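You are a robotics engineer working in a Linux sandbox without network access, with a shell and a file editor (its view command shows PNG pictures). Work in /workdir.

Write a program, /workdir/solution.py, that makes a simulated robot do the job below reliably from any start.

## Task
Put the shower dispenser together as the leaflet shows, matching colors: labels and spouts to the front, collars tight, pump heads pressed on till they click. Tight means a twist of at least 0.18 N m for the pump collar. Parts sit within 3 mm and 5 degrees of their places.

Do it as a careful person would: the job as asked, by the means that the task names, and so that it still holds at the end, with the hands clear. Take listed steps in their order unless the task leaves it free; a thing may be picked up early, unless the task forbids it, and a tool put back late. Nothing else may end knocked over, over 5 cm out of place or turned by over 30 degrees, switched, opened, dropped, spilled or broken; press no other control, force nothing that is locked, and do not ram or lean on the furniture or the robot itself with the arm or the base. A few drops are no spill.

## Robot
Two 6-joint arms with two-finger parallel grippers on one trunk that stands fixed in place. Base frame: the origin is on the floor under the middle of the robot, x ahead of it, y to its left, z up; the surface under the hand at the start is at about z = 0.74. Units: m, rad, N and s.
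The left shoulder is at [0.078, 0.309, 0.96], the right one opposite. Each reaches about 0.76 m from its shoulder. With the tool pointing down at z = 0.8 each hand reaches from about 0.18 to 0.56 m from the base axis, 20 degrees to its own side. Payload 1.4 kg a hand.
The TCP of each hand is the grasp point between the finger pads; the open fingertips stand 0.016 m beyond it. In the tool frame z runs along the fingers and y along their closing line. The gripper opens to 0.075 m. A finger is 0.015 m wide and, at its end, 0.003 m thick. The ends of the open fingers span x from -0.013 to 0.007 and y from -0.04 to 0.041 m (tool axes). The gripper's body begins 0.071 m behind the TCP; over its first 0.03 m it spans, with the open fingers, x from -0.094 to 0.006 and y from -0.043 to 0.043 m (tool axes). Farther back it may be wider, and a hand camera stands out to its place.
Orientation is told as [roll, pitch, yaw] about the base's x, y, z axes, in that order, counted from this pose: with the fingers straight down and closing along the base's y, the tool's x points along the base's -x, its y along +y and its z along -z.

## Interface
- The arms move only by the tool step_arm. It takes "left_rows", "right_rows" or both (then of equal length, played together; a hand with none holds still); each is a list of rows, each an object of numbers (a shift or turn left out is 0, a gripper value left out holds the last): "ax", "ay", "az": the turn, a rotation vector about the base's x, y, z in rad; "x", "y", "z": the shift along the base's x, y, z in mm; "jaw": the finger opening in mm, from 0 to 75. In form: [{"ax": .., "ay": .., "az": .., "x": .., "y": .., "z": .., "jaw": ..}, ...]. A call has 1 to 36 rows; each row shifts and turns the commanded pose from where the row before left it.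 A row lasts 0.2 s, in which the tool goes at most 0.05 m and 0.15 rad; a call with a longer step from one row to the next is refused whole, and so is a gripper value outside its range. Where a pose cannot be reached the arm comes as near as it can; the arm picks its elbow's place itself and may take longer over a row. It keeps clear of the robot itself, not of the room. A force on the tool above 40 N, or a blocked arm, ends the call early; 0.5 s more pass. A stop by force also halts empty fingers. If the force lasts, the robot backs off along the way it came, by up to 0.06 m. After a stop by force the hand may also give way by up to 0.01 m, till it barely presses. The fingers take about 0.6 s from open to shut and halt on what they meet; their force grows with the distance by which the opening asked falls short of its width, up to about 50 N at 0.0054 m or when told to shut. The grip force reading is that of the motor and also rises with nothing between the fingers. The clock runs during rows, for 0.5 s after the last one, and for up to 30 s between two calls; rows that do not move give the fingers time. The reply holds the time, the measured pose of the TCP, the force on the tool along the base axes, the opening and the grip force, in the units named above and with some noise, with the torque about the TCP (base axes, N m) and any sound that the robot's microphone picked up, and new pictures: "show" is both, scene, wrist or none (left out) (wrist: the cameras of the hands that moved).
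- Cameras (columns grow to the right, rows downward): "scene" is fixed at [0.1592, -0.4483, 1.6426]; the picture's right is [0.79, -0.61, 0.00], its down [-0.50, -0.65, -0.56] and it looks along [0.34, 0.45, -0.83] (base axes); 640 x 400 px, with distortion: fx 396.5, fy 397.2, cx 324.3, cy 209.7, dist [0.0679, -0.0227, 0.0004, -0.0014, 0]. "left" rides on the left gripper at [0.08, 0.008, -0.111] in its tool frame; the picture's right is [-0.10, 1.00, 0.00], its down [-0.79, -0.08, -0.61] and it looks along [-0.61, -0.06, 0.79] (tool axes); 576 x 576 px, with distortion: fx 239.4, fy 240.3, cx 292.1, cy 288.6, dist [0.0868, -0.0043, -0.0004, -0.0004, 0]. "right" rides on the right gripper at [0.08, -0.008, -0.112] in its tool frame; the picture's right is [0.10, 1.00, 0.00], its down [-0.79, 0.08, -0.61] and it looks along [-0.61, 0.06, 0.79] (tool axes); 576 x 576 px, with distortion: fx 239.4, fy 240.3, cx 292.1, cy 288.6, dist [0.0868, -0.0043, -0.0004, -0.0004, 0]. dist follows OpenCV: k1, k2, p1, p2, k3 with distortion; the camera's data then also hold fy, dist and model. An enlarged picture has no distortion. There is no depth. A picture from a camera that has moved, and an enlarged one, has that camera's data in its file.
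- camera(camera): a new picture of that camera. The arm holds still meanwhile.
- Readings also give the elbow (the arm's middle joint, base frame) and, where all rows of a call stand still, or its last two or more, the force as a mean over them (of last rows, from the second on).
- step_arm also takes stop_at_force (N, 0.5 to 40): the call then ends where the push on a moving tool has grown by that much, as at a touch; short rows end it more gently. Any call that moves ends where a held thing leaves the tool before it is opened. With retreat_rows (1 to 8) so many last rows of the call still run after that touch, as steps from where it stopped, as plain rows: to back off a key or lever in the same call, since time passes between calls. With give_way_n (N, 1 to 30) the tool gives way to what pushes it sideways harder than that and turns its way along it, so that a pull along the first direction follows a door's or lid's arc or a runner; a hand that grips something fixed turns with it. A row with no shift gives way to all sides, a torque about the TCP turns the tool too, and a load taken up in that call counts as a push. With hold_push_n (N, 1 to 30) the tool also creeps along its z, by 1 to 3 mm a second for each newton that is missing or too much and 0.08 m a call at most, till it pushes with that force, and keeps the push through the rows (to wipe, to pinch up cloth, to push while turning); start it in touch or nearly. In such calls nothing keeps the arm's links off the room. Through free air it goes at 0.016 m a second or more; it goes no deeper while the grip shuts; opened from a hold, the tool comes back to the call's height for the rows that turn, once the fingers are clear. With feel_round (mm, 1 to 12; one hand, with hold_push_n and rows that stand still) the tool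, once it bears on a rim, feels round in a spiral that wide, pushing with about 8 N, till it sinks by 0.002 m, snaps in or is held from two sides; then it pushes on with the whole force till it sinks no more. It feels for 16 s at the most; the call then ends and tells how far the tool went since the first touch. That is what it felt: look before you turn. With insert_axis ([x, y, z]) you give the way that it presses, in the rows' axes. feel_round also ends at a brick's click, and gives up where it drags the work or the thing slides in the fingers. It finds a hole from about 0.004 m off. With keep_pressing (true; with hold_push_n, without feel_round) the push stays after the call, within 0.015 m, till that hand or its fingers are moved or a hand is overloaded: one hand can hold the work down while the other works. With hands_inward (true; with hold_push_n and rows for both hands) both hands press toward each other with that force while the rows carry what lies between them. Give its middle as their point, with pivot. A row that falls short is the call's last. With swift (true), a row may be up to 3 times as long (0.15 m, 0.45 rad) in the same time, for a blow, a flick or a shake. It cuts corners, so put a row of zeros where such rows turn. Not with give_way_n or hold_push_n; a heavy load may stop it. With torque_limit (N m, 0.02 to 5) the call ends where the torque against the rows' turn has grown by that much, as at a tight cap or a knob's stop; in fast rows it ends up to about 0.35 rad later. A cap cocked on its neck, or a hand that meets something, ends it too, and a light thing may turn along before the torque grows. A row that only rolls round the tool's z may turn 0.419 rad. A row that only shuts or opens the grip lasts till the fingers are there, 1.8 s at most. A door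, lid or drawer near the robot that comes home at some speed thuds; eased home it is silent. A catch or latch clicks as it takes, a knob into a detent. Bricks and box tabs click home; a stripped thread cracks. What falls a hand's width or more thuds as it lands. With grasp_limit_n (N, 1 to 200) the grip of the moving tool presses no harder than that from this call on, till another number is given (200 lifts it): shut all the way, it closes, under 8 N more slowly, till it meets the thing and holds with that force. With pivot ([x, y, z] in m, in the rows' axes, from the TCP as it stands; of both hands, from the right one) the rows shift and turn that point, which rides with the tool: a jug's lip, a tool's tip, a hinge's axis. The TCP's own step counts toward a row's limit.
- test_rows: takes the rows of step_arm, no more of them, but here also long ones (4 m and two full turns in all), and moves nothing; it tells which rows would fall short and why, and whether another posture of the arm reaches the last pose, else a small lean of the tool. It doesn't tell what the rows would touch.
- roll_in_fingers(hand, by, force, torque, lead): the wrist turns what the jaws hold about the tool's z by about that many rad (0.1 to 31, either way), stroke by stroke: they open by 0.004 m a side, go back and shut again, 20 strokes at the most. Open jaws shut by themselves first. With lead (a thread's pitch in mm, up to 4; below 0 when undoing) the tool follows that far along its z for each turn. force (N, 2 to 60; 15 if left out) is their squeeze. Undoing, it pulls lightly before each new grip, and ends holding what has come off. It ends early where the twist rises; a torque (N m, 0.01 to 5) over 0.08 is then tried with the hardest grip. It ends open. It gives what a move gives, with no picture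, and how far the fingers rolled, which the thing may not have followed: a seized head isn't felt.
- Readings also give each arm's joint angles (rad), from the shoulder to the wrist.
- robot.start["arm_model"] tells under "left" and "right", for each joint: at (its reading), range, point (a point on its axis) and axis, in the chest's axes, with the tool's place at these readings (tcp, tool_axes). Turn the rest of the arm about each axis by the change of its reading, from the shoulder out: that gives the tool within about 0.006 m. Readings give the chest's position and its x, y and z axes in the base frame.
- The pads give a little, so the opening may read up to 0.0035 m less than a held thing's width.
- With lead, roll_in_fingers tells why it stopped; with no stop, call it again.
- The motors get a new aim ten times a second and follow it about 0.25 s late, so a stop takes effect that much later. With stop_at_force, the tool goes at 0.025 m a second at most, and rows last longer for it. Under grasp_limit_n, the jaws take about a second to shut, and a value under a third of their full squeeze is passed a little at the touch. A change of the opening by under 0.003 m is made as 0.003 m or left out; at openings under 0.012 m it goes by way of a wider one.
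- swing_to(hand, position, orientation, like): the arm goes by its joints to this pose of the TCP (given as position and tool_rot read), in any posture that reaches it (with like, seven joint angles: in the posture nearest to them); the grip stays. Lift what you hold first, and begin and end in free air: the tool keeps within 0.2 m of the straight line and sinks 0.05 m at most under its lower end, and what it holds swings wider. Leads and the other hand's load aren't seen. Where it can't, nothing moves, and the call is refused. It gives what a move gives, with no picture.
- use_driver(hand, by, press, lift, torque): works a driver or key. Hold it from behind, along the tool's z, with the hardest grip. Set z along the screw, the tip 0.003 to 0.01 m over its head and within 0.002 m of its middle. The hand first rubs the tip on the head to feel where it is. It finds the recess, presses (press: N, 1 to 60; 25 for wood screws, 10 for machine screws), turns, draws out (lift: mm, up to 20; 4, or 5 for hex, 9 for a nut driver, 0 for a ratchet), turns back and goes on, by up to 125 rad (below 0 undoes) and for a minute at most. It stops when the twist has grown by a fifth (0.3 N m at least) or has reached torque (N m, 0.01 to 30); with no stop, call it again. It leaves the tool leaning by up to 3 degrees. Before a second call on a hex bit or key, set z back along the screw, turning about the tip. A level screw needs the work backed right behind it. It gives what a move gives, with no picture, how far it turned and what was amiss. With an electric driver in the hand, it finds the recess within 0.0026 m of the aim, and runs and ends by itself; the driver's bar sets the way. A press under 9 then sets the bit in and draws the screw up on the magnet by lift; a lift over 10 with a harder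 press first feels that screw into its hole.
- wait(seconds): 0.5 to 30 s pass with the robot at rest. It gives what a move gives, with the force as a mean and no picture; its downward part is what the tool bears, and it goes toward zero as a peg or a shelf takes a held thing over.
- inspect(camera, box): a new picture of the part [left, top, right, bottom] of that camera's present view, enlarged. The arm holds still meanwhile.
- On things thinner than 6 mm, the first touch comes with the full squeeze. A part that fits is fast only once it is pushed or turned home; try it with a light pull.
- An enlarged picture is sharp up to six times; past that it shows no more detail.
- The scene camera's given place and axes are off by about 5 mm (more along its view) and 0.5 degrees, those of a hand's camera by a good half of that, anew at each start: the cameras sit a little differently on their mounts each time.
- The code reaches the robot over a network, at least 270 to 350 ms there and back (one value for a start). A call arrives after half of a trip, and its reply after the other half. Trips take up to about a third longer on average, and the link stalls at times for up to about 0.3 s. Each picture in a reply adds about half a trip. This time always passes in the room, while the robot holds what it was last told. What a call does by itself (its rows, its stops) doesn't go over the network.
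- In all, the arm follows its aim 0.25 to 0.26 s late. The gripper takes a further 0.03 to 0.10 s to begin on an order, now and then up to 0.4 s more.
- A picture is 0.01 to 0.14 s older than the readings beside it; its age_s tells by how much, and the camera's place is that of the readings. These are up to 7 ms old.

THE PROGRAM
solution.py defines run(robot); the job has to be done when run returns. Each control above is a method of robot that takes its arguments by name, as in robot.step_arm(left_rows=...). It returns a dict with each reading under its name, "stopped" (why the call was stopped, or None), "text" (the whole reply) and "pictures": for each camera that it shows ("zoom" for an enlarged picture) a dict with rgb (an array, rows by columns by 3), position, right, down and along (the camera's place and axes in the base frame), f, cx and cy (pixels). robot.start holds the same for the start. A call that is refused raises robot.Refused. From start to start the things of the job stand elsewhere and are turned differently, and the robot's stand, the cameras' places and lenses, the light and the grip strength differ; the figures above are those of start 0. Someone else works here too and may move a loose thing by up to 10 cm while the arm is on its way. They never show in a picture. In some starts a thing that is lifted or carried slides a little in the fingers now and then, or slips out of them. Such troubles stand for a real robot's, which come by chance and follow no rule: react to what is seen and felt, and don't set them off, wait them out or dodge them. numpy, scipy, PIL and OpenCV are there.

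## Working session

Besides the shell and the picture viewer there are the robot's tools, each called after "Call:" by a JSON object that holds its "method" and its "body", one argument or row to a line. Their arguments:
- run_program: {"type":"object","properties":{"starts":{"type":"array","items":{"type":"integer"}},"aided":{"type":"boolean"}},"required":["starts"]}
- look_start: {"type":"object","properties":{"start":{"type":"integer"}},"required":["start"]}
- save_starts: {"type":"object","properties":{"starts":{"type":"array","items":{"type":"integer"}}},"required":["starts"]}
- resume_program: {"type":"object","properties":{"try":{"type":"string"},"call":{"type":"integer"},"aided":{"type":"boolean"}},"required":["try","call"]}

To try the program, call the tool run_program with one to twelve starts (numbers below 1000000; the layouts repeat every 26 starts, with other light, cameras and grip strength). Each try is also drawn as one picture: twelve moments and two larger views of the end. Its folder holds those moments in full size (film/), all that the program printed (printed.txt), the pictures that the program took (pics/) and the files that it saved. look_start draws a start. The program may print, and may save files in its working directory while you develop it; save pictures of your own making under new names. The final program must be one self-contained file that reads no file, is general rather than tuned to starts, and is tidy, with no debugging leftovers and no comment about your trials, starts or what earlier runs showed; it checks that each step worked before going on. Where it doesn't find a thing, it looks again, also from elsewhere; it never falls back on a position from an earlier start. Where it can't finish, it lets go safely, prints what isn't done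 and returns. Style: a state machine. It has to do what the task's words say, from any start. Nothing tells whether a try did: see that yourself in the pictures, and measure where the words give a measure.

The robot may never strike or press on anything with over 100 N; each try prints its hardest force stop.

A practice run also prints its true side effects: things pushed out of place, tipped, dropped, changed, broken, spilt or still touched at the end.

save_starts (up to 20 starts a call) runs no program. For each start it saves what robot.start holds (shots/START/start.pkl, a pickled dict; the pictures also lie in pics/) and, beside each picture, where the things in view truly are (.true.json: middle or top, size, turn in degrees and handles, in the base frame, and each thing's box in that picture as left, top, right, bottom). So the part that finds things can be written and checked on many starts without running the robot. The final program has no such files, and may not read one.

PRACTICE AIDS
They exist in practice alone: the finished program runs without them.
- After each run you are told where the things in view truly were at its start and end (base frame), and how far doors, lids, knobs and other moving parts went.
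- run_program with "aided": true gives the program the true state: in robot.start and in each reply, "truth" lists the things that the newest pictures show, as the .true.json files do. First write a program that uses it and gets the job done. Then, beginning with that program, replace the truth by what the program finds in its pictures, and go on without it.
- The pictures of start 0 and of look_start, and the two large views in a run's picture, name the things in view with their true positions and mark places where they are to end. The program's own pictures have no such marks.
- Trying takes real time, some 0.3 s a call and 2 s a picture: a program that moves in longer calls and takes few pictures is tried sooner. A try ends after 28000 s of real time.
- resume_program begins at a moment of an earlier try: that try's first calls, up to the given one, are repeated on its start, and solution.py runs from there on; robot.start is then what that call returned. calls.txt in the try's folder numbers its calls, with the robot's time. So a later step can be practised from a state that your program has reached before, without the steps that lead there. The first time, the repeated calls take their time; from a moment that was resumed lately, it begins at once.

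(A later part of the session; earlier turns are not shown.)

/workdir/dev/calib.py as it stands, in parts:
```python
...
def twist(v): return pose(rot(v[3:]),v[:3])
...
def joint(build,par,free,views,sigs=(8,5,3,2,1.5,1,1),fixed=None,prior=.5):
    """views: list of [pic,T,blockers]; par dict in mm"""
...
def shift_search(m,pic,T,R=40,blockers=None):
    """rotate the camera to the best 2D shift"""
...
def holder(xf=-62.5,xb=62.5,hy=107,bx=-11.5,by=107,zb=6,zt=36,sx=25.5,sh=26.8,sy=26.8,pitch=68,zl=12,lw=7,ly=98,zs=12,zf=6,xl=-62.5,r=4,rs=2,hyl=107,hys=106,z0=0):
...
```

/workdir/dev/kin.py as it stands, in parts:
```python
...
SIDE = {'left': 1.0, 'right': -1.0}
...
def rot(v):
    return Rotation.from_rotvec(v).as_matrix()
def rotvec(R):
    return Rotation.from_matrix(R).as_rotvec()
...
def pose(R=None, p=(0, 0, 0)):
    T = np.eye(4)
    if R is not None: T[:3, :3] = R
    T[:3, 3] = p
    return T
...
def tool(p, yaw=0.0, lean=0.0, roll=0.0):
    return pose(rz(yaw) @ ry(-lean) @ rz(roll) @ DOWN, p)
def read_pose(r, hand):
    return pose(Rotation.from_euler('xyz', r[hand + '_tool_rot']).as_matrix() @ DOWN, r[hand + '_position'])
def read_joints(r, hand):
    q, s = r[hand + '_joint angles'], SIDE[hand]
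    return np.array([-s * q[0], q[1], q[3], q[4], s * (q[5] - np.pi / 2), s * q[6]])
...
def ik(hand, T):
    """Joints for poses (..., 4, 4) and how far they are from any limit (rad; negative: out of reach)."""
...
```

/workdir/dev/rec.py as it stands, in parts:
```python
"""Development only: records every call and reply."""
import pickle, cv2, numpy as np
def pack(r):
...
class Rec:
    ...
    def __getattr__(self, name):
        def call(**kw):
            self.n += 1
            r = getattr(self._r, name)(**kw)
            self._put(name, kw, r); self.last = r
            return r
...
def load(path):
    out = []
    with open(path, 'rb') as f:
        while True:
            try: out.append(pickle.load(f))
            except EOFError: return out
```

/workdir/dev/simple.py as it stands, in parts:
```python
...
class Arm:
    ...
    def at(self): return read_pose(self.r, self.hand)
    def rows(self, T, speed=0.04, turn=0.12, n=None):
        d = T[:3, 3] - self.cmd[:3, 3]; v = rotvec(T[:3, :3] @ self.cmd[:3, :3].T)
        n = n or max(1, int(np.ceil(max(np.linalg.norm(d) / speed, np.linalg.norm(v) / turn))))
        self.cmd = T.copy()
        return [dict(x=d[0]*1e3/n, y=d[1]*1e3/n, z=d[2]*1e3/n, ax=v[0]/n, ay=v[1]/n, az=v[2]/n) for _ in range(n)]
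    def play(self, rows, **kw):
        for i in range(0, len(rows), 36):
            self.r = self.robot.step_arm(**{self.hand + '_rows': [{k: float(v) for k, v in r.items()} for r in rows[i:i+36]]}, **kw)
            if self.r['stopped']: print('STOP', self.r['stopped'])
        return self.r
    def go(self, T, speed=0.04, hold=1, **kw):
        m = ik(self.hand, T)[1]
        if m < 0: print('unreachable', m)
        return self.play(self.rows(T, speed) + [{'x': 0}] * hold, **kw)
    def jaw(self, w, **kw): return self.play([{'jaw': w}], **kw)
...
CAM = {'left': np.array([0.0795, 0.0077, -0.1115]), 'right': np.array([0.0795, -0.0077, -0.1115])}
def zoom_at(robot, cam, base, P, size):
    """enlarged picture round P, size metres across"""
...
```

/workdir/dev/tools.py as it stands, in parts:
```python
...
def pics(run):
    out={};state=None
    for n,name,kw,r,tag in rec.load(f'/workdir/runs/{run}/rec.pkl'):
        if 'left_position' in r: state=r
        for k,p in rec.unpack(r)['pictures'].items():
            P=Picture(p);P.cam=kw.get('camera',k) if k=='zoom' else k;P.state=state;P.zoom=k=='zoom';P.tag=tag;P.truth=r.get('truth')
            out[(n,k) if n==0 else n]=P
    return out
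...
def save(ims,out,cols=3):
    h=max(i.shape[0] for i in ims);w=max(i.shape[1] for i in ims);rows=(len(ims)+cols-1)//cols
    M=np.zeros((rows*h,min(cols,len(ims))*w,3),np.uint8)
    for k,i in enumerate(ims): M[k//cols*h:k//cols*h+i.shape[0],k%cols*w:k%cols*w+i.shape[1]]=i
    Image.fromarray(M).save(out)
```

View /workdir/v/a.png

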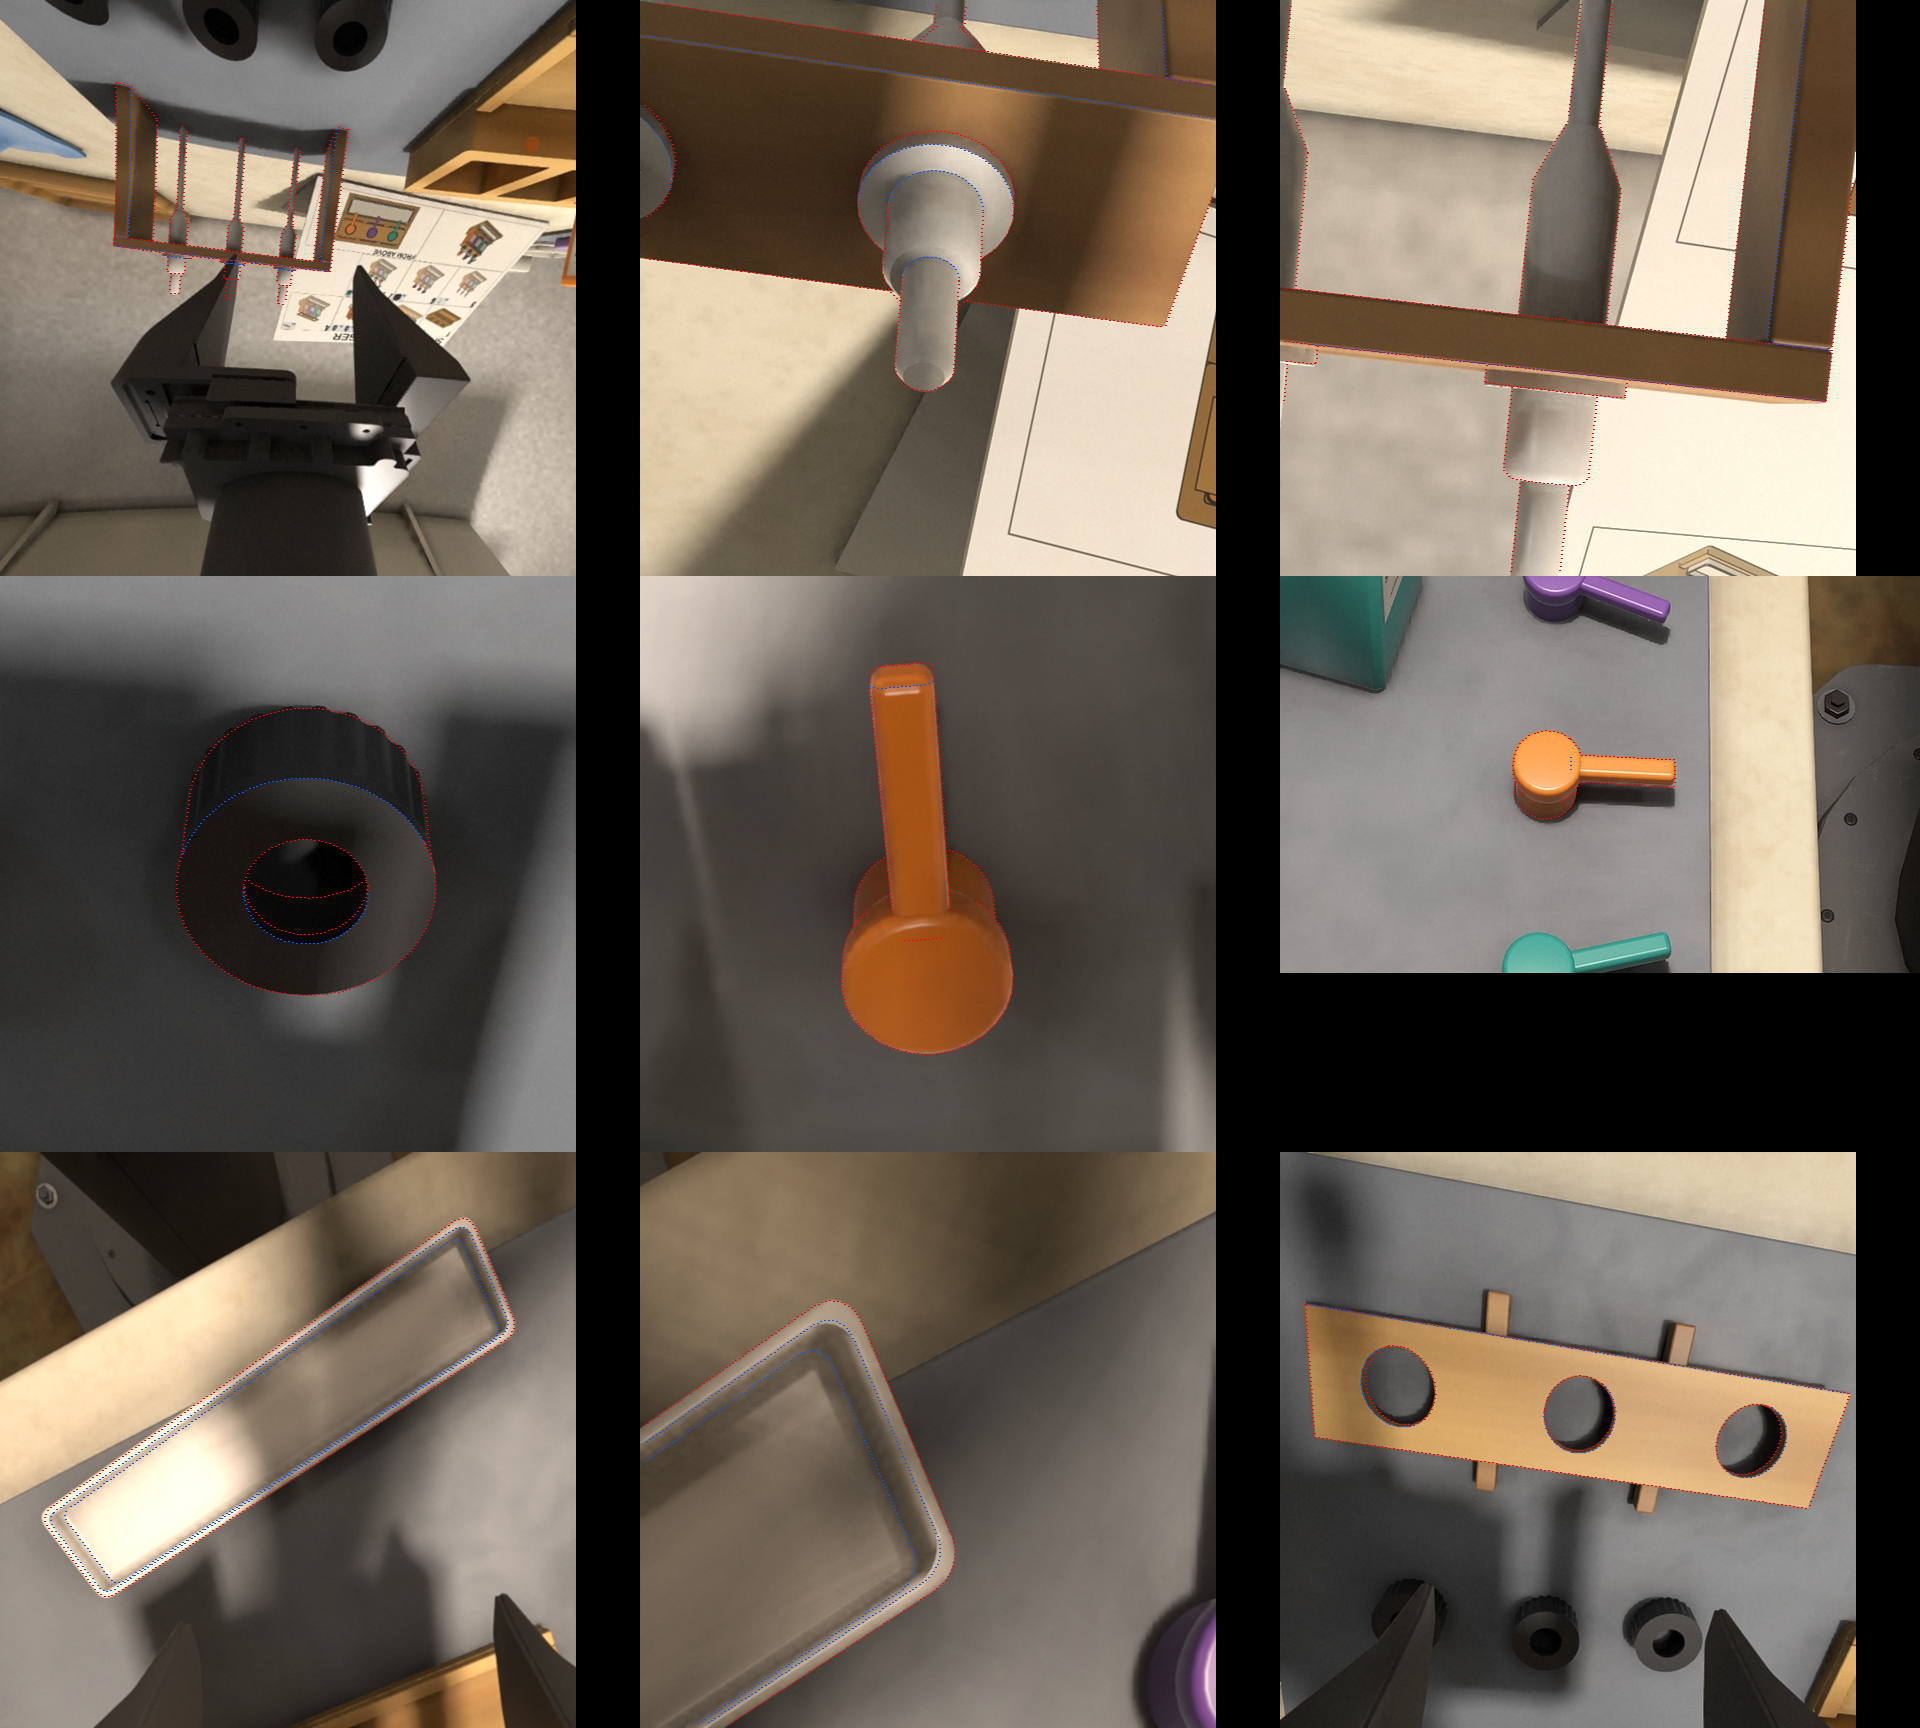

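```bash
cd /workdir
cat > solution.py <<'EOF'
import sys,time;sys.path.insert(0,'/workdir/dev')
from simple import *
from rec import Rec
np.set_printoptions(precision=4,suppress=True,linewidth=200)
d=np.radians
def run(robot):
    t0=time.time()
    robot=Rec(robot)
    y=[t for t in robot.start['truth'] if 'yoke' in t['name']][0]['centre']
    H=np.array([y[0]+.14,y[1]+.255,.77])
    arms={h:Arm(robot,h) for h in SIDE}
    park=lambda h:tool([0.22,0.5*SIDE[h],1.0],0.8*SIDE[h],d(20))
    for h in SIDE: arms[h].go(park(h))
    rng=np.random.default_rng(int(H[0]*1000+H[1]*7000))
    for h,A in arms.items():
        k=0
        while k<12:
            T=tool(H+[rng.uniform(-.16,.03),rng.uniform(-.2,.2),rng.uniform(.18,.27)],d(rng.uniform(-100,100)),d(rng.uniform(-5,50)))
            C=T[:3,3]+T[:3,:3]@CAM[h];v=T[:3,:3].T@(H-C);v/=np.linalg.norm(v)
            if ik(h,T)[1]<.15 or C[0]<.2 or C[2]<.97 or v@[-.2,0,.98]<.93: continue
            qs=[]
            for s in np.linspace(0,1,10):
                M=pose(rot(s*rotvec(T[:3,:3]@A.cmd[:3,:3].T))@A.cmd[:3,:3],A.cmd[:3,3]*(1-s)+T[:3,3]*s);qs.append(ik(h,M)[1])
            if min(qs)<.05: continue
            A.go(T,hold=2);t=time.time();robot.camera(camera=h);print(round(time.time()-t,1),end=' ');k+=1
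        A.go(tool([0.3,0.25*SIDE[h],1.0],0,d(20)));A.go(park(h))
    R,L=arms['right'],arms['left']
    R.go(tool([H[0]-.07,H[1]-.04,.96],d(0),d(35)))
    L.go(tool([H[0]-.06,H[1]+.13,.99],d(-70),d(40)))
    for w in (75,30,0):
        R.jaw(w);R.play([{'x':0}]*2);robot.camera(camera='right');t=time.time();robot.inspect(camera='right',box=[190,190,390,390]);print('z',round(time.time()-t,1),end=' ')
        if w==30:
            b=robot.camera(camera='left')['pictures']['left'];zoom_at(robot,'left',b,R.at[:3,3]-R.at[:3,2]*.03,.16)
            t=time.time();zoom_at(robot,'scene',robot.start['pictures']['scene'],R.at[:3,3]-R.at[:3,2]*.06,.25);print('s',round(time.time()-t,1))
    print(t0%10000,time.time()-t0,robot.n)
EOF
```

```text
(no output)
```

Call:
{"method": "run_program", "body": {
  "starts": [7,10,2,4],
  "aided": true
}}

```text
start 7: the program ran to its end; ended at 116 s after 71 calls; force stops 0; side effects: none; picture: runs/007_start7/film.png
truly, at the start (base frame, m): square shampoo bottle middle [0.38, 0.159, 0.812], turned -104.0 degrees; dip tube pump middle [0.508, -0.23, 0.831], turned -90.0 degrees; square conditioner bottle middle [0.542, 0.267, 0.812], turned 58.0 degrees; dip tube pump middle [0.508, -0.28, 0.831], turned -90.0 degrees; square body wash bottle middle [0.538, 0.134, 0.812], turned -4.0 degrees; dip tube pump middle [0.508, -0.33, 0.831], turned -90.0 degrees; bamboo neck yoke middle [0.303, -0.275, 0.763], turned -90.0 degrees; long drip trough middle [0.258, 0.011, 0.755], turned 97.0 degrees; pump collar middle [0.396, -0.217, 0.757], turned -135.0 degrees; teal pump head middle [0.282, 0.296, 0.759], turned -75.0 degrees; pump collar middle [0.403, -0.275, 0.757], turned -90.0 degrees; purple pump head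 middle [0.282, 0.151, 0.759], turned -110.0 degrees; pump collar middle [0.403, -0.34, 0.757], turned -90.0 degrees; orange pump head middle [0.281, 0.225, 0.759], turned -90.0 degrees; dispenser board middle [0.398, -0.02, 0.803], turned -90.0 degrees; bamboo dispenser holder middle [0.443, -0.02, 0.766], turned -90.0 degrees
truly, at the end (base frame, m): square shampoo bottle middle [0.38, 0.159, 0.812], turned -104.0 degrees; dip tube pump middle [0.508, -0.23, 0.831], turned -90.0 degrees; square conditioner bottle middle [0.542, 0.267, 0.812], turned 58.0 degrees; dip tube pump middle [0.508, -0.28, 0.831], turned -90.0 degrees; square body wash bottle middle [0.538, 0.134, 0.812], turned -4.0 degrees; dip tube pump middle [0.508, -0.33, 0.831], turned -90.0 degrees; bamboo neck yoke middle [0.303, -0.275, 0.763], turned -90.0 degrees; long drip trough middle [0.258, 0.011, 0.755], turned 97.0 degrees; pump collar middle [0.396, -0.217, 0.757], turned -135.0 degrees; teal pump head middle [0.282, 0.296, 0.759], turned -75.0 degrees; pump collar middle [0.403, -0.275, 0.757], turned -90.0 degrees; purple pump head middle [0.282, 0.151, 0.759], turned -110.0 degrees; pump collar middle [0.403, -0.34, 0.757], turned -90.0 degrees; orange pump head middle [0.281, 0.225, 0.759], turned -90.0 degrees; dispenser board middle [0.398, -0.02, 0.803], turned -90.0 degrees; bamboo dispenser holder middle [0.443, -0.02, 0.766], turned -90.0 degrees
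3.4 2.6 3.1 2.6 3.6 2.3 3.3 2.3 2.6 3.3 2.3 3.7 3.9 2.7 3.3 2.6 3.4 2.3 3.5 2.4 3.8 2.6 3.6 2.6 z 2.8 z 3.4 s 3.5
z 3.2 6274.2136154174805 492.5170011520386 71

start 10: the program ran to its end; ended at 116 s after 71 calls; force stops 0; side effects: none; picture: runs/007_start10/film.png
truly, at the start (base frame, m): square shampoo bottle middle [0.451, 0.162, 0.812], turned -85.0 degrees; dip tube pump middle [0.558, -0.23, 0.831], turned -90.0 degrees; square conditioner bottle middle [0.533, 0.304, 0.812], turned 44.0 degrees; dip tube pump middle [0.558, -0.28, 0.831], turned -90.0 degrees; square body wash bottle middle [0.549, 0.138, 0.812], turned 59.0 degrees; dip tube pump middle [0.558, -0.33, 0.831], turned -90.0 degrees; bamboo neck yoke middle [0.353, -0.275, 0.763], turned -90.0 degrees; long drip trough middle [0.368, -0.009, 0.755], turned -94.0 degrees; pump collar middle [0.453, -0.21, 0.757], turned -90.0 degrees; teal pump head middle [0.372, 0.308, 0.759], turned 135.0 degrees; pump collar middle [0.453, -0.275, 0.757], turned -90.0 degrees; purple pump head middle [0.332, 0.151, 0.759], turned -110.0 degrees; pump collar middle [0.453, -0.34, 0.757], turned -90.0 degrees; orange pump head middle [0.331, 0.225, 0.759], turned -90.0 degrees; dispenser board middle [0.448, -0.02, 0.803], turned -90.0 degrees; bamboo dispenser holder middle [0.493, -0.02, 0.766], turned -90.0 degrees
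truly, at the end (base frame, m): square shampoo bottle middle [0.451, 0.162, 0.812], turned -85.0 degrees; dip tube pump middle [0.558, -0.23, 0.831], turned -90.0 degrees; square conditioner bottle middle [0.533, 0.304, 0.812], turned 44.0 degrees; dip tube pump middle [0.558, -0.28, 0.831], turned -90.0 degrees; square body wash bottle middle [0.549, 0.138, 0.812], turned 59.0 degrees; dip tube pump middle [0.558, -0.33, 0.831], turned -90.0 degrees; bamboo neck yoke middle [0.353, -0.275, 0.763], turned -90.0 degrees; long drip trough middle [0.368, -0.009, 0.755], turned -94.0 degrees; pump collar middle [0.453, -0.21, 0.757], turned -90.0 degrees; teal pump head middle [0.372, 0.308, 0.759], turned 135.0 degrees; pump collar middle [0.453, -0.275, 0.757], turned -90.0 degrees; purple pump head middle [0.332, 0.151, 0.759], turned -110.0 degrees; pump collar middle [0.453, -0.34, 0.757], turned -90.0 degrees; orange pump head middle [0.331, 0.225, 0.759], turned -90.0 degrees; dispenser board middle [0.448, -0.02, 0.803], turned -90.0 degrees; bamboo dispenser holder middle [0.493, -0.02, 0.766], turned -90.0 degrees
4.2 3.3 2.6 3.8 2.4 4.3 2.6 3.2 2.5 3.2 2.7 4.4 2.7 3.9 2.5 3.0 2.8 2.7 2.8 3.6 2.6 3.8 2.9 3.3 z 3.1 z 3.1 s 3.3
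z 3.2 6278.014964580536 492.1657588481903 71

start 2: the program ran to its end; ended at 117 s after 71 calls; force stops 0; side effects: none; picture: runs/007_start2/film.png
truly, at the start (base frame, m): square shampoo bottle middle [0.425, 0.417, 0.812], turned -150.0 degrees; dip tube pump middle [0.558, -0.08, 0.831], turned -90.0 degrees; square conditioner bottle middle [0.666, 0.451, 0.785], turned -89.0 degrees; dip tube pump middle [0.558, -0.13, 0.831], turned -90.0 degrees; square body wash bottle middle [0.513, 0.298, 0.812], turned 3.0 degrees; dip tube pump middle [0.558, -0.18, 0.831], turned -90.0 degrees; bamboo neck yoke middle [0.353, -0.125, 0.763], turned -90.0 degrees; long drip trough middle [0.333, 0.13, 0.755], turned -90.0 degrees; pump collar middle [0.453, -0.06, 0.757], turned -90.0 degrees; teal pump head middle [0.332, 0.446, 0.759], turned -75.0 degrees; pump collar middle [0.453, -0.125, 0.757], turned -90.0 degrees; purple pump head middle [0.332, 0.301, 0.759], turned -110.0 degrees; pump collar middle [0.435, -0.173, 0.757], turned -10.0 degrees; orange pump head middle [0.331, 0.375, 0.759], turned -90.0 degrees; dispenser board middle [0.448, 0.13, 0.803], turned -90.0 degrees; bamboo dispenser holder middle [0.493, 0.13, 0.766], turned -90.0 degrees
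truly, at the end (base frame, m): square shampoo bottle middle [0.425, 0.417, 0.812], turned -150.0 degrees; dip tube pump middle [0.558, -0.08, 0.831], turned -90.0 degrees; square conditioner bottle middle [0.666, 0.451, 0.785], turned -89.0 degrees; dip tube pump middle [0.558, -0.13, 0.831], turned -90.0 degrees; square body wash bottle middle [0.513, 0.298, 0.812], turned 3.0 degrees; dip tube pump middle [0.558, -0.18, 0.831], turned -90.0 degrees; bamboo neck yoke middle [0.353, -0.125, 0.763], turned -90.0 degrees; long drip trough middle [0.333, 0.13, 0.755], turned -90.0 degrees; pump collar middle [0.453, -0.06, 0.757], turned -90.0 degrees; teal pump head middle [0.332, 0.446, 0.759], turned -75.0 degrees; pump collar middle [0.453, -0.125, 0.757], turned -90.0 degrees; purple pump head middle [0.332, 0.301, 0.759], turned -110.0 degrees; pump collar middle [0.435, -0.173, 0.757], turned -10.0 degrees; orange pump head middle [0.331, 0.375, 0.759], turned -90.0 degrees; dispenser board middle [0.448, 0.13, 0.803], turned -90.0 degrees; bamboo dispenser holder middle [0.493, 0.13, 0.766], turned -90.0 degrees
2.4 3.3 2.3 3.0 2.7 3.7 2.6 2.7 3.2 3.0 2.4 2.9 3.7 2.6 3.8 2.6 3.3 2.9 2.6 2.4 3.6 2.6 3.1 2.6 z 3.2 z 2.8 s 3.4
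z 3.0 6274.211227416992 497.8106117248535 71

start 4: the program ran to its end; ended at 109 s after 71 calls; force stops 0; side effects: none; picture: runs/007_start4/film.png
truly, at the start (base frame, m): square shampoo bottle middle [0.495, 0.406, 0.812], turned -115.0 degrees; dip tube pump middle [0.608, -0.13, 0.831], turned -90.0 degrees; square conditioner bottle middle [0.622, 0.363, 0.812], turned -117.0 degrees; dip tube pump middle [0.608, -0.18, 0.831], turned -90.0 degrees; square body wash bottle middle [0.596, 0.253, 0.812], turned -86.0 degrees; dip tube pump middle [0.608, -0.23, 0.831], turned -90.0 degrees; bamboo neck yoke middle [0.403, -0.175, 0.763], turned -90.0 degrees; long drip trough middle [0.42, 0.106, 0.755], turned 106.0 degrees; pump collar middle [0.503, -0.11, 0.757], turned -90.0 degrees; teal pump head middle [0.382, 0.396, 0.759], turned -75.0 degrees; pump collar middle [0.503, -0.175, 0.757], turned -90.0 degrees; purple pump head middle [0.389, 0.256, 0.759], turned 24.0 degrees; pump collar middle [0.503, -0.24, 0.757], turned -90.0 degrees; orange pump head middle [0.381, 0.325, 0.759], turned -90.0 degrees; dispenser board middle [0.498, 0.08, 0.803], turned -90.0 degrees; bamboo dispenser holder middle [0.542, 0.08, 0.766], turned -90.0 degrees
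truly, at the end (base frame, m): square shampoo bottle middle [0.495, 0.406, 0.812], turned -115.0 degrees; dip tube pump middle [0.608, -0.13, 0.831], turned -90.0 degrees; square conditioner bottle middle [0.622, 0.363, 0.812], turned -117.0 degrees; dip tube pump middle [0.608, -0.18, 0.831], turned -90.0 degrees; square body wash bottle middle [0.596, 0.253, 0.812], turned -86.0 degrees; dip tube pump middle [0.608, -0.23, 0.831], turned -90.0 degrees; bamboo neck yoke middle [0.403, -0.175, 0.763], turned -90.0 degrees; long drip trough middle [0.42, 0.106, 0.755], turned 106.0 degrees; pump collar middle [0.503, -0.11, 0.757], turned -90.0 degrees; teal pump head middle [0.382, 0.396, 0.759], turned -75.0 degrees; pump collar middle [0.503, -0.175, 0.757], turned -90.0 degrees; purple pump head middle [0.389, 0.256, 0.759], turned 24.0 degrees; pump collar middle [0.503, -0.24, 0.757], turned -90.0 degrees; orange pump head middle [0.381, 0.325, 0.759], turned -90.0 degrees; dispenser board middle [0.498, 0.08, 0.803], turned -90.0 degrees; bamboo dispenser holder middle [0.542, 0.08, 0.766], turned -90.0 degrees
2.3 3.2 2.4 3.6 2.5 3.0 2.1 2.2 2.4 2.4 2.5 3.3 3.6 2.6 3.5 2.5 2.6 3.1 3.8 2.4 3.6 2.5 2.9 2.7 z 2.9 z 2.8 s 2.7
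z 2.6 6275.573867321014 466.12487268447876 71
```

```bash
cd /workdir; python3 - <<'EOF'
s=open('dev/rec.py').read()
s=s.replace("import pickle,","import time, pickle,").replace("            r = getattr(self._r, name)(**kw)\n","            t = time.time(); r = getattr(self._r, name)(**kw); r['real'] = time.time() - t; r['cpu'] = time.process_time()\n")
open('dev/rec.py','w').write(s)
EOF
cat > t.py <<'EOF'
import sys;sys.path.insert(0,'dev')
from calib import *
mh=holder(zb=8,zf=8,zl=13,zs=13.7,ly=97.3,hys=107,sh=26.7,sy=26.7)
import io,contextlib
data={}
for s,(bx,by) in {7:(.3975,-.02),10:(.4475,-.02),2:(.4475,.13),4:(.4975,.08)}.items():
    ps=pics(f'007_start{s}');H=pose(None,[bx+.045,by,.748]);rows=[]
    for k,p in ps.items():
        if isinstance(k,tuple) or p.zoom or len(rows)>=24: continue
        v=[[p,shift_search(mh,p,inv(p.read)@H,30)]]
        o=io.StringIO()
        with contextlib.redirect_stdout(o): joint(lambda:mh,{},[],v,(3,2,1.5,1,.8))
        C=H@inv(v[0][1]);q=read_joints(p.state,p.cam)
        rows.append((p.cam,q,p.read,C,float(o.getvalue().strip(' []\n')),read_pose(p.state,p.cam)))
        if s==7: print(s,k,p.cam,np.degrees(q).round(0),(p.read[:3,:3].T@(C[:3,3]-p.read[:3,3])*1e3).round(1),np.degrees(rotvec(p.read[:3,:3].T@C[:3,:3])).round(1),o.getvalue().strip())
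    data[s]=rows
    if s==7: save([ps[k].rgb for k in list(ps)[-8:]],'v/a.png',4);print(list(ps)[-8:])
pickle.dump(data,open('err007.pkl','wb'))
EOF
time python3 t.py
```

```text
7 4 left [-26.  -5. 109.  61. -14. -44.] [ -4.4   4.3 -13.3] [ 1.5  0.7 -1.9] [0.7]
7 6 left [-39.  13.  90.  50.  -8. -15.] [  9.6 -29.4 -16.3] [-1.6 -0.3  0.6] [0.31]
7 8 left [-36.   3. 117.  15.  11.  10.] [ 0.   1.3 -9. ] [ 1.8  0.6 -0.3] [0.75]
7 10 left [-41.   5. 101.  57.   9.  27.] [ 0.5  6.1 -9. ] [1.5 1.8 0.1] [0.74]
7 12 left [-34.  39.  57.  66.  -2.  -8.] [-8.9 22.1  3.8] [6.4 1.9 0.4] [0.47]
7 14 left [-41.  10. 101.  26.  -8.  -9.] [-8.4  9.   2.4] [ 3.   1.4 -1.4] [0.64]
7 16 left [-53.  14. 103.  25.  21.  24.] [ 3.   2.6 -8.5] [1.7 1.  0.4] [0.79]
7 18 left [-61.  29.  72.  50.  33.  45.] [ 4.8  1.7 -6.4] [0.9 1.  0.8] [0.85]
7 20 left [-60.  29.  79.  47.  41.  55.] [ 3.3  0.6 -6.8] [0.4 0.6 1.1] [0.84]
7 22 left [-24.   1.  98.  64. -15. -43.] [ -2.4   8.7 -13. ] [ 1.9  0.3 -2.2] [0.72]
7 24 left [-40.  39.  47.  72.   2.   6.] [-7.8 12.2 -2.2] [ 2.8  1.6 -0.7] [0.53]
7 26 left [-32.  38.  47.  72.   6.  13.] [19.4  6.4 10.3] [ 4.3 -3.3 -1.6] [0.3]
7 30 right [30. 26. 64. 76. 17. 54.] [ 0.8  2.1 -1.1] [-1.  -0.6 -4.7] [0.78]
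7 32 right [ 17. -18. 117.  58.  17.  37.] [-0.6  1.8 -4.2] [-1.8  0.4 -4.3] [0.79]
7 34 right [ 48.  30.  69.  79.  -5. -68.] [-8.1 -8.4 -9.3] [-1.5  3.4 -0.3] [0.74]
7 36 right [ 21.  -5. 116.  40.   6.  12.] [-1.1 -0.1 -6.7] [-2.5  0.9 -3.1] [0.76]
7 38 right [27. 20. 79. 63.  8. 25.] [-3.9  5.6 -3.7] [-1.2  0.5 -2.9] [0.75]
7 40 right [27. 11. 97. 61. 11. 43.] [-2.5  3.  -3.6] [-1.2 -0.1 -3.6] [0.74]
7 42 right [ 25.  36.  54.  74.  -2. -11.] [-0.  -2.5 -7.4] [-2.4  1.5 -2.2] [0.74]
7 44 right [20. 21. 80. 52. 32. 44.] [-2.2  4.  -1.6] [-1.   1.  -4.6] [0.79]
7 46 right [  1.  -3. 109.  56.  40.  64.] [-10.2   9.9  -4. ] [-0.   1.2 -3.7] [0.7]
7 48 right [ 40. -10. 111.  47.  -4.  -6.] [-0.1 -1.3 -6.7] [-2.7  1.4 -2.1] [0.8]
7 50 right [10. 18. 79. 74. 46. 77.] [-2.3  0.9 -0.8] [-0.2  1.1 -5.8] [0.81]
7 52 right [ 62.  43.  53.  73. -41. -73.] [10.4 -1.3 -3.7] [ 0.3 -0.2 -0.5] [0.52]
[60, 63, 64, 65, 66, 67, 70, 71]
real	0m12.578s
user	0m21.167s
sys	0m0.621s
```

View /workdir/v/a.png

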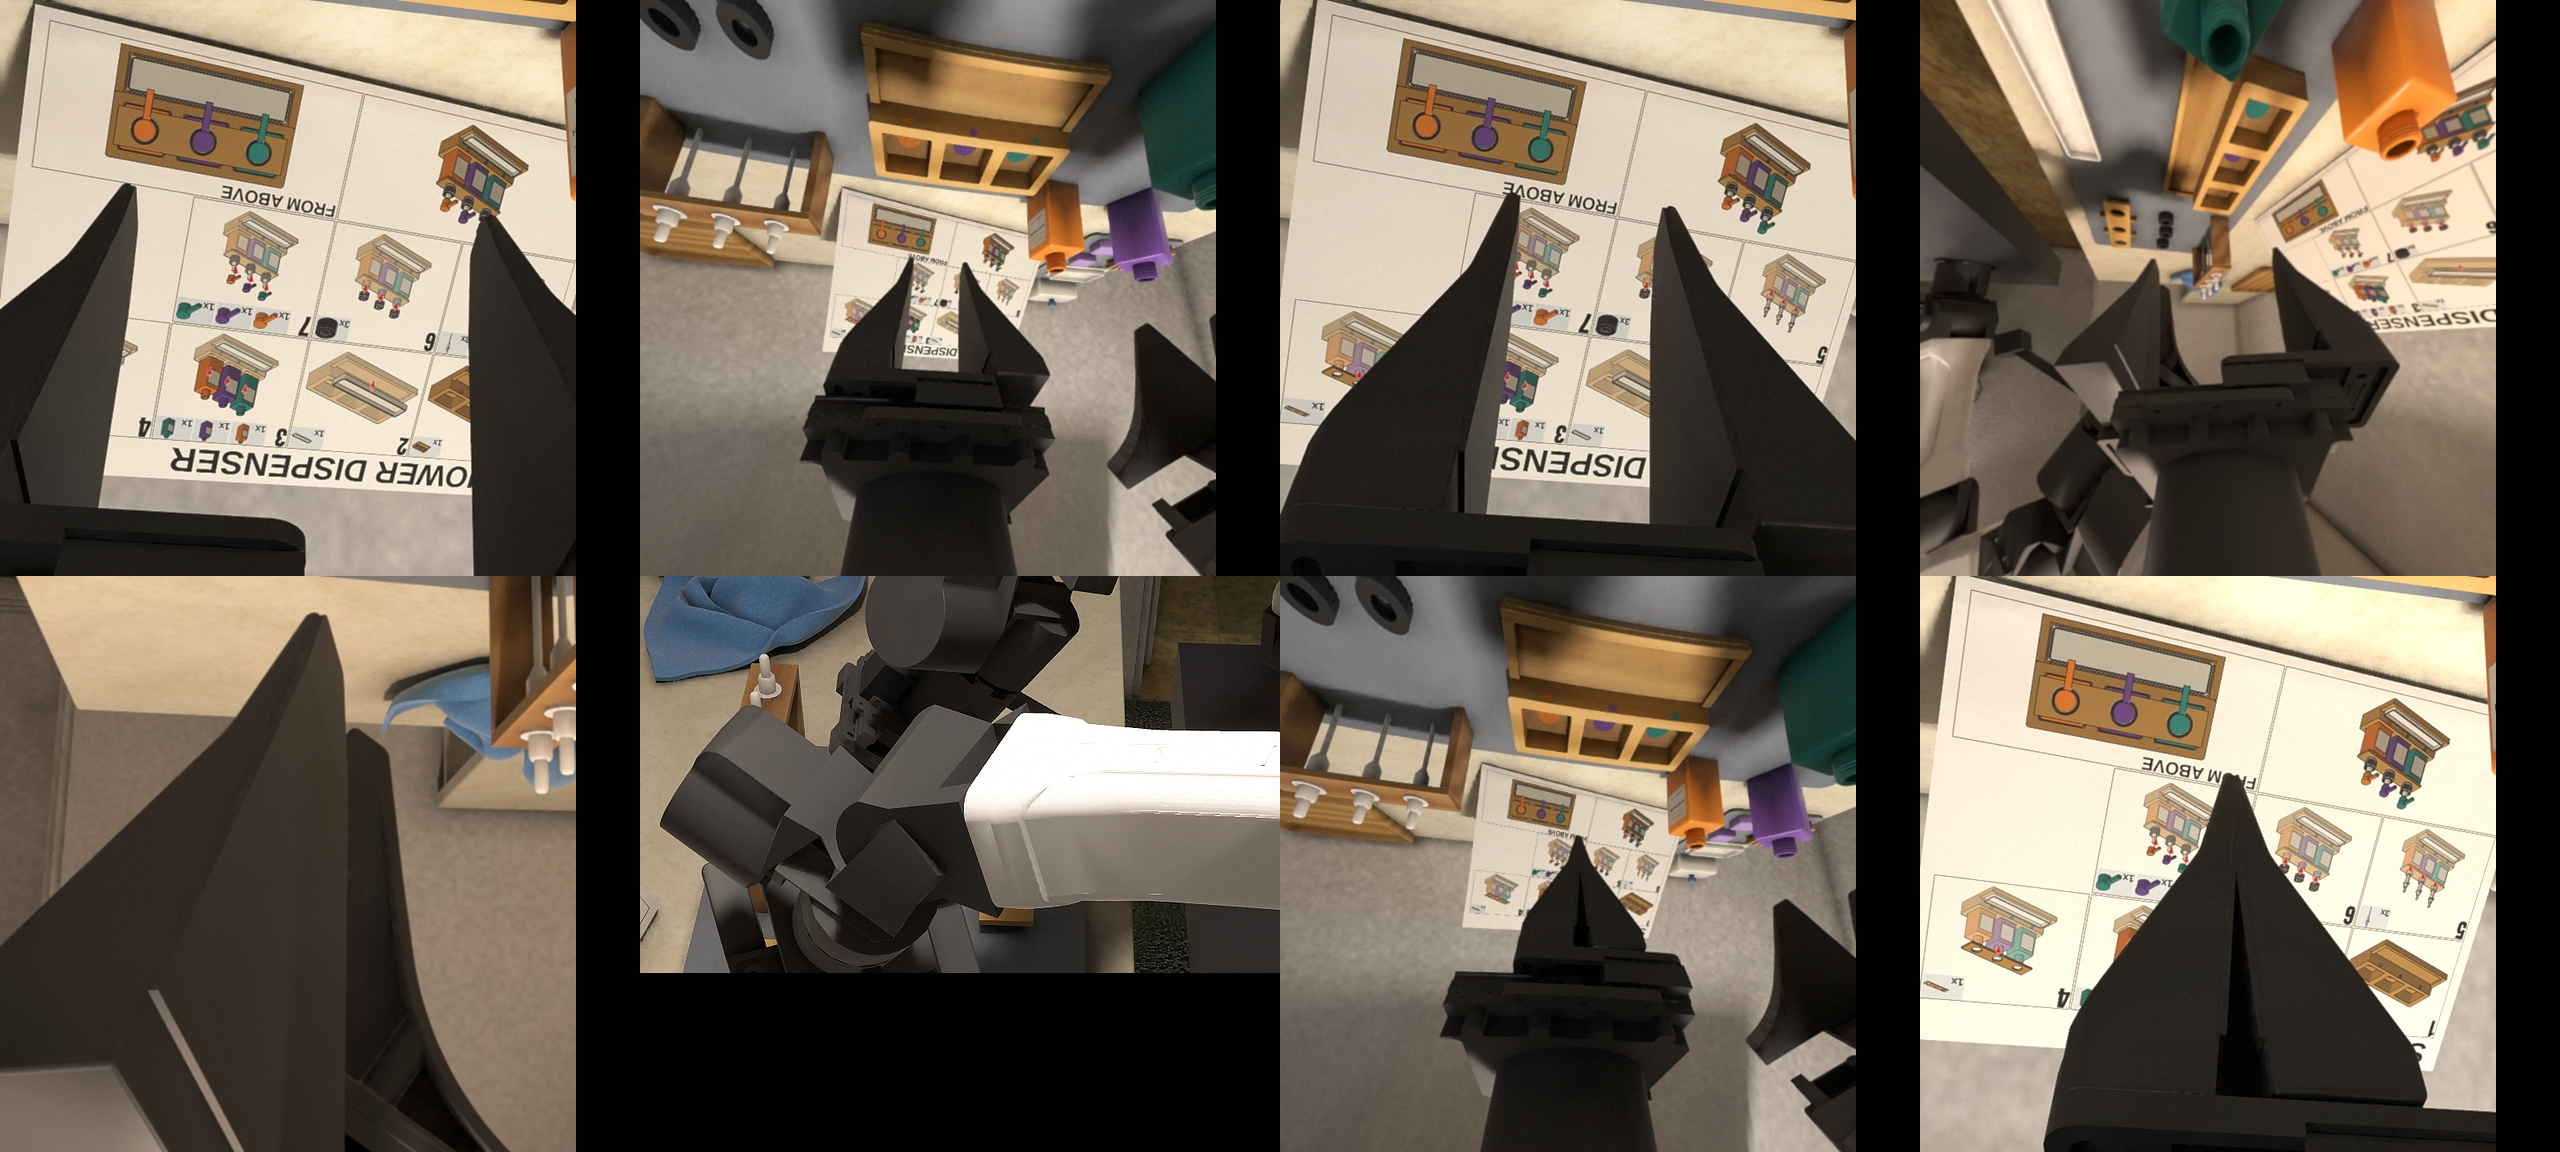

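```bash
cd /workdir; cat > t.py <<'EOF'
import sys;sys.path.insert(0,'dev')
from calib import *
from scipy.optimize import least_squares
import io,contextlib
mh=holder(zb=8,zf=8,zl=13,zs=13.7,ly=97.3,hys=107,sh=26.7,sy=26.7)
data=pickle.load(open('err007.pkl','rb'))
def grav(h,q):
    T,pts,ax=fk(h,q,True)
    ms=[(1.4,(pts[1]+pts[2])/2),(1.0,(pts[2]+pts[3])/2),(.45,pts[3]),(.4,pts[4]),(.8,pts[4]+T[:3,2]*.07)]
    first=[0,0,1,2,3,4]
    return np.array([sum(np.cross(p-pts[j],[0,0,-9.81*m])@ax[j] for m,p in ms[first[j]:]) for j in range(6)])
def pred(h,q,Tr,Cr,x,c=np.zeros(6)):
    return fk(h,q+x[:6]+c*grav(h,q))@inv(fk(h,q))@Cr@twist(x[6:12])
def res(h,row,x,H,c=np.zeros(6)):
    _,q,Cr,C,sc,Tr=row;P=pred(h,q,Tr,Cr,x,c)
    D=inv(H)@C@inv(P)@H   # error at the holder
    return np.r_[D[:3,3]*1e3,np.degrees(rotvec(D[:3,:3]))]
out={}
for s,(bx,by) in {7:(.3975,-.02),10:(.4475,-.02),2:(.4475,.13),4:(.4975,.08)}.items():
    H=pose(None,[bx+.045,by,.748]);Hc=H@pose(None,[0,0,.025])
    ps=[p for k,p in pics(f'007_start{s}').items() if not(isinstance(k,tuple) or p.zoom)][:24]
    for h in SIDE:
        idx=[i for i,r in enumerate(data[s]) if r[0]==h]
        for rep in range(2):
            rows=[data[s][i] for i in idx if data[s][i][4]>(.66 if rep==0 else .6)]
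            f=lambda x:np.r_[np.concatenate([res(h,r,x,Hc)/[1,1,1,.4,.4,.4] for r in rows]),x[:6]/.05,x[6:9]/.003,x[9:]/.006]
            x=least_squares(f,np.zeros(12),loss='soft_l1',x_scale=.01).x
            if rep==0:
              for i in idx:
                r=data[s][i];p=ps[i];P=pred(h,r[1],r[5],r[2],x)
                v=[[p,shift_search(mh,p,inv(P)@H,8)]];o=io.StringIO()
                with contextlib.redirect_stdout(o): joint(lambda:mh,{},[],v,(2,1.5,1,.8))
                data[s][i]=(h,r[1],r[2],H@inv(v[0][1]),float(o.getvalue().strip(' []\n')),r[5])
        R=np.array([res(h,r,x,Hc) for r in rows])
        print(s,h,len(rows),np.degrees(x[:6]).round(2),(x[6:9]*1e3).round(1),np.degrees(x[9:]).round(2),'rms',np.sqrt((R**2).mean(0)).round(2))
        out[s,h]=(rows,Hc,x)
pickle.dump(out,open('err007b.pkl','wb'))
keys=list(out)
def f(z):
    c=np.r_[0,z[:5]]
    return np.concatenate([np.r_[np.concatenate([res(k[1],r,z[5+12*i:17+12*i],out[k][1],c)/[1,1,1,.4,.4,.4] for r in out[k][0]]),z[5+12*i:17+12*i]/([.04]*6+[.003]*3+[.006]*3)] for i,k in enumerate(keys)])
z=np.r_[np.zeros(5),np.concatenate([out[k][2] for k in keys])]
z=least_squares(f,z,loss='soft_l1',x_scale=.01,max_nfev=6).x;print('compliance deg/Nm',np.degrees(z[:5]))
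for i,k in enumerate(keys):
    x=z[5+12*i:17+12*i];R=np.array([res(k[1],r,x,out[k][1],np.r_[0,z[:5]]) for r in out[k][0]])
    print(k,np.degrees(x[:6]).round(2),(x[6:9]*1e3).round(1),np.degrees(x[9:]).round(2),'rms',np.sqrt((R**2).mean(0)).round(2))
EOF
time python3 t.py
```

```text
7 left 12 [ 0.6   1.09 -0.58  1.57  0.46  0.87] [ -0.9   6.6 -10.1] [-0.07 -0.17 -0.12] rms [1.01 1.83 0.89 0.18 0.25 0.3 ]
7 right 12 [ 0.67 -0.96  0.98 -2.34  0.25  2.16] [ 0.3 -0.7 -8.8] [ 0.03 -0.58 -0.41] rms [0.68 1.23 2.47 0.41 0.64 0.24]
10 left 12 [ 0.37  1.01 -0.88  3.2   0.9  -1.04] [2.9 0.7 3.3] [-0.16 -0.37 -0.36] rms [1.72 1.38 1.24 0.15 0.29 0.22]
10 right 12 [-0.03  0.72 -0.45  1.03 -0.6  -1.11] [ 1.  1. -3.] [-0.06 -0.29 -0.23] rms [0.87 1.65 1.05 0.27 0.29 0.24]
2 left 12 [ 0.82  2.87 -3.53  5.33 -0.06 -2.18] [1.4 2.4 1.9] [0.06 0.04 0.03] rms [2.33 2.65 2.62 0.3  0.4  0.26]
2 right 12 [ 0.55  0.63 -0.08  0.6  -1.89  1.48] [ 0.  -0.4  0.3] [ 0.14 -0.23 -0.2 ] rms [0.93 1.24 0.7  0.17 0.19 0.16]
4 left 12 [ 0.21 -1.85  2.09 -3.   -0.46  5.  ] [-5.6  4.5 -3.6] [0.34 0.46 0.38] rms [1.1  1.3  2.56 0.35 0.32 0.23]
4 right 12 [-0.59  0.51  0.2   0.52  0.56  0.92] [-3.3  4.   1.4] [ 0.06 -0.21 -0.08] rms [1.31 1.38 0.95 0.27 0.22 0.18]
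compliance deg/Nm [ 0.038  0.057  0.46   0.059 60.151]
(7, 'left') [ 0.49  0.43 -0.86  1.44  0.55  0.91] [-0.4  5.4 -8.5] [ 0.05 -0.21 -0.18] rms [0.77 1.92 0.96 0.18 0.19 0.28]
(7, 'right') [ 0.71 -1.4   0.52 -2.3   0.19  2.09] [-0.2 -1.6 -7.8] [ 0.04 -0.53 -0.38] rms [0.75 1.33 2.25 0.37 0.61 0.23]
(10, 'left') [ 0.41  0.52 -1.16  2.99  0.85 -1.06] [2.9 0.3 3.9] [-0.12 -0.38 -0.34] rms [1.51 1.39 1.3  0.18 0.3  0.22]
(10, 'right') [-0.08  0.17 -0.82  0.97 -0.55 -1.06] [ 1.1  0.1 -1.7] [ 0.03 -0.29 -0.22] rms [0.82 1.67 0.97 0.28 0.29 0.24]
(2, 'left') [ 0.8   2.51 -4.07  5.43 -0.02 -2.13] [1.6 1.7 2.9] [ 0.07 -0.    0.01] rms [1.94 2.65 2.86 0.31 0.37 0.27]
(2, 'right') [ 0.54  0.02 -0.45  0.47 -1.93  1.45] [ 0.2 -1.7  1.6] [ 0.22 -0.17 -0.19] rms [1.1  1.14 0.71 0.17 0.15 0.15]
(4, 'left') [ 0.29 -2.29  1.17 -2.58 -0.52  4.88] [-5.9  1.9 -2.1] [0.39 0.46 0.34] rms [0.95 1.55 2.25 0.33 0.35 0.24]
(4, 'right') [-0.58  0.06 -0.36  0.49  0.39  0.88] [-3.1  2.7  2.5] [ 0.04 -0.07  0.01] rms [1.12 1.37 0.97 0.25 0.22 0.17]
real	0m47.049s
user	0m53.086s
sys	0m0.392s
```

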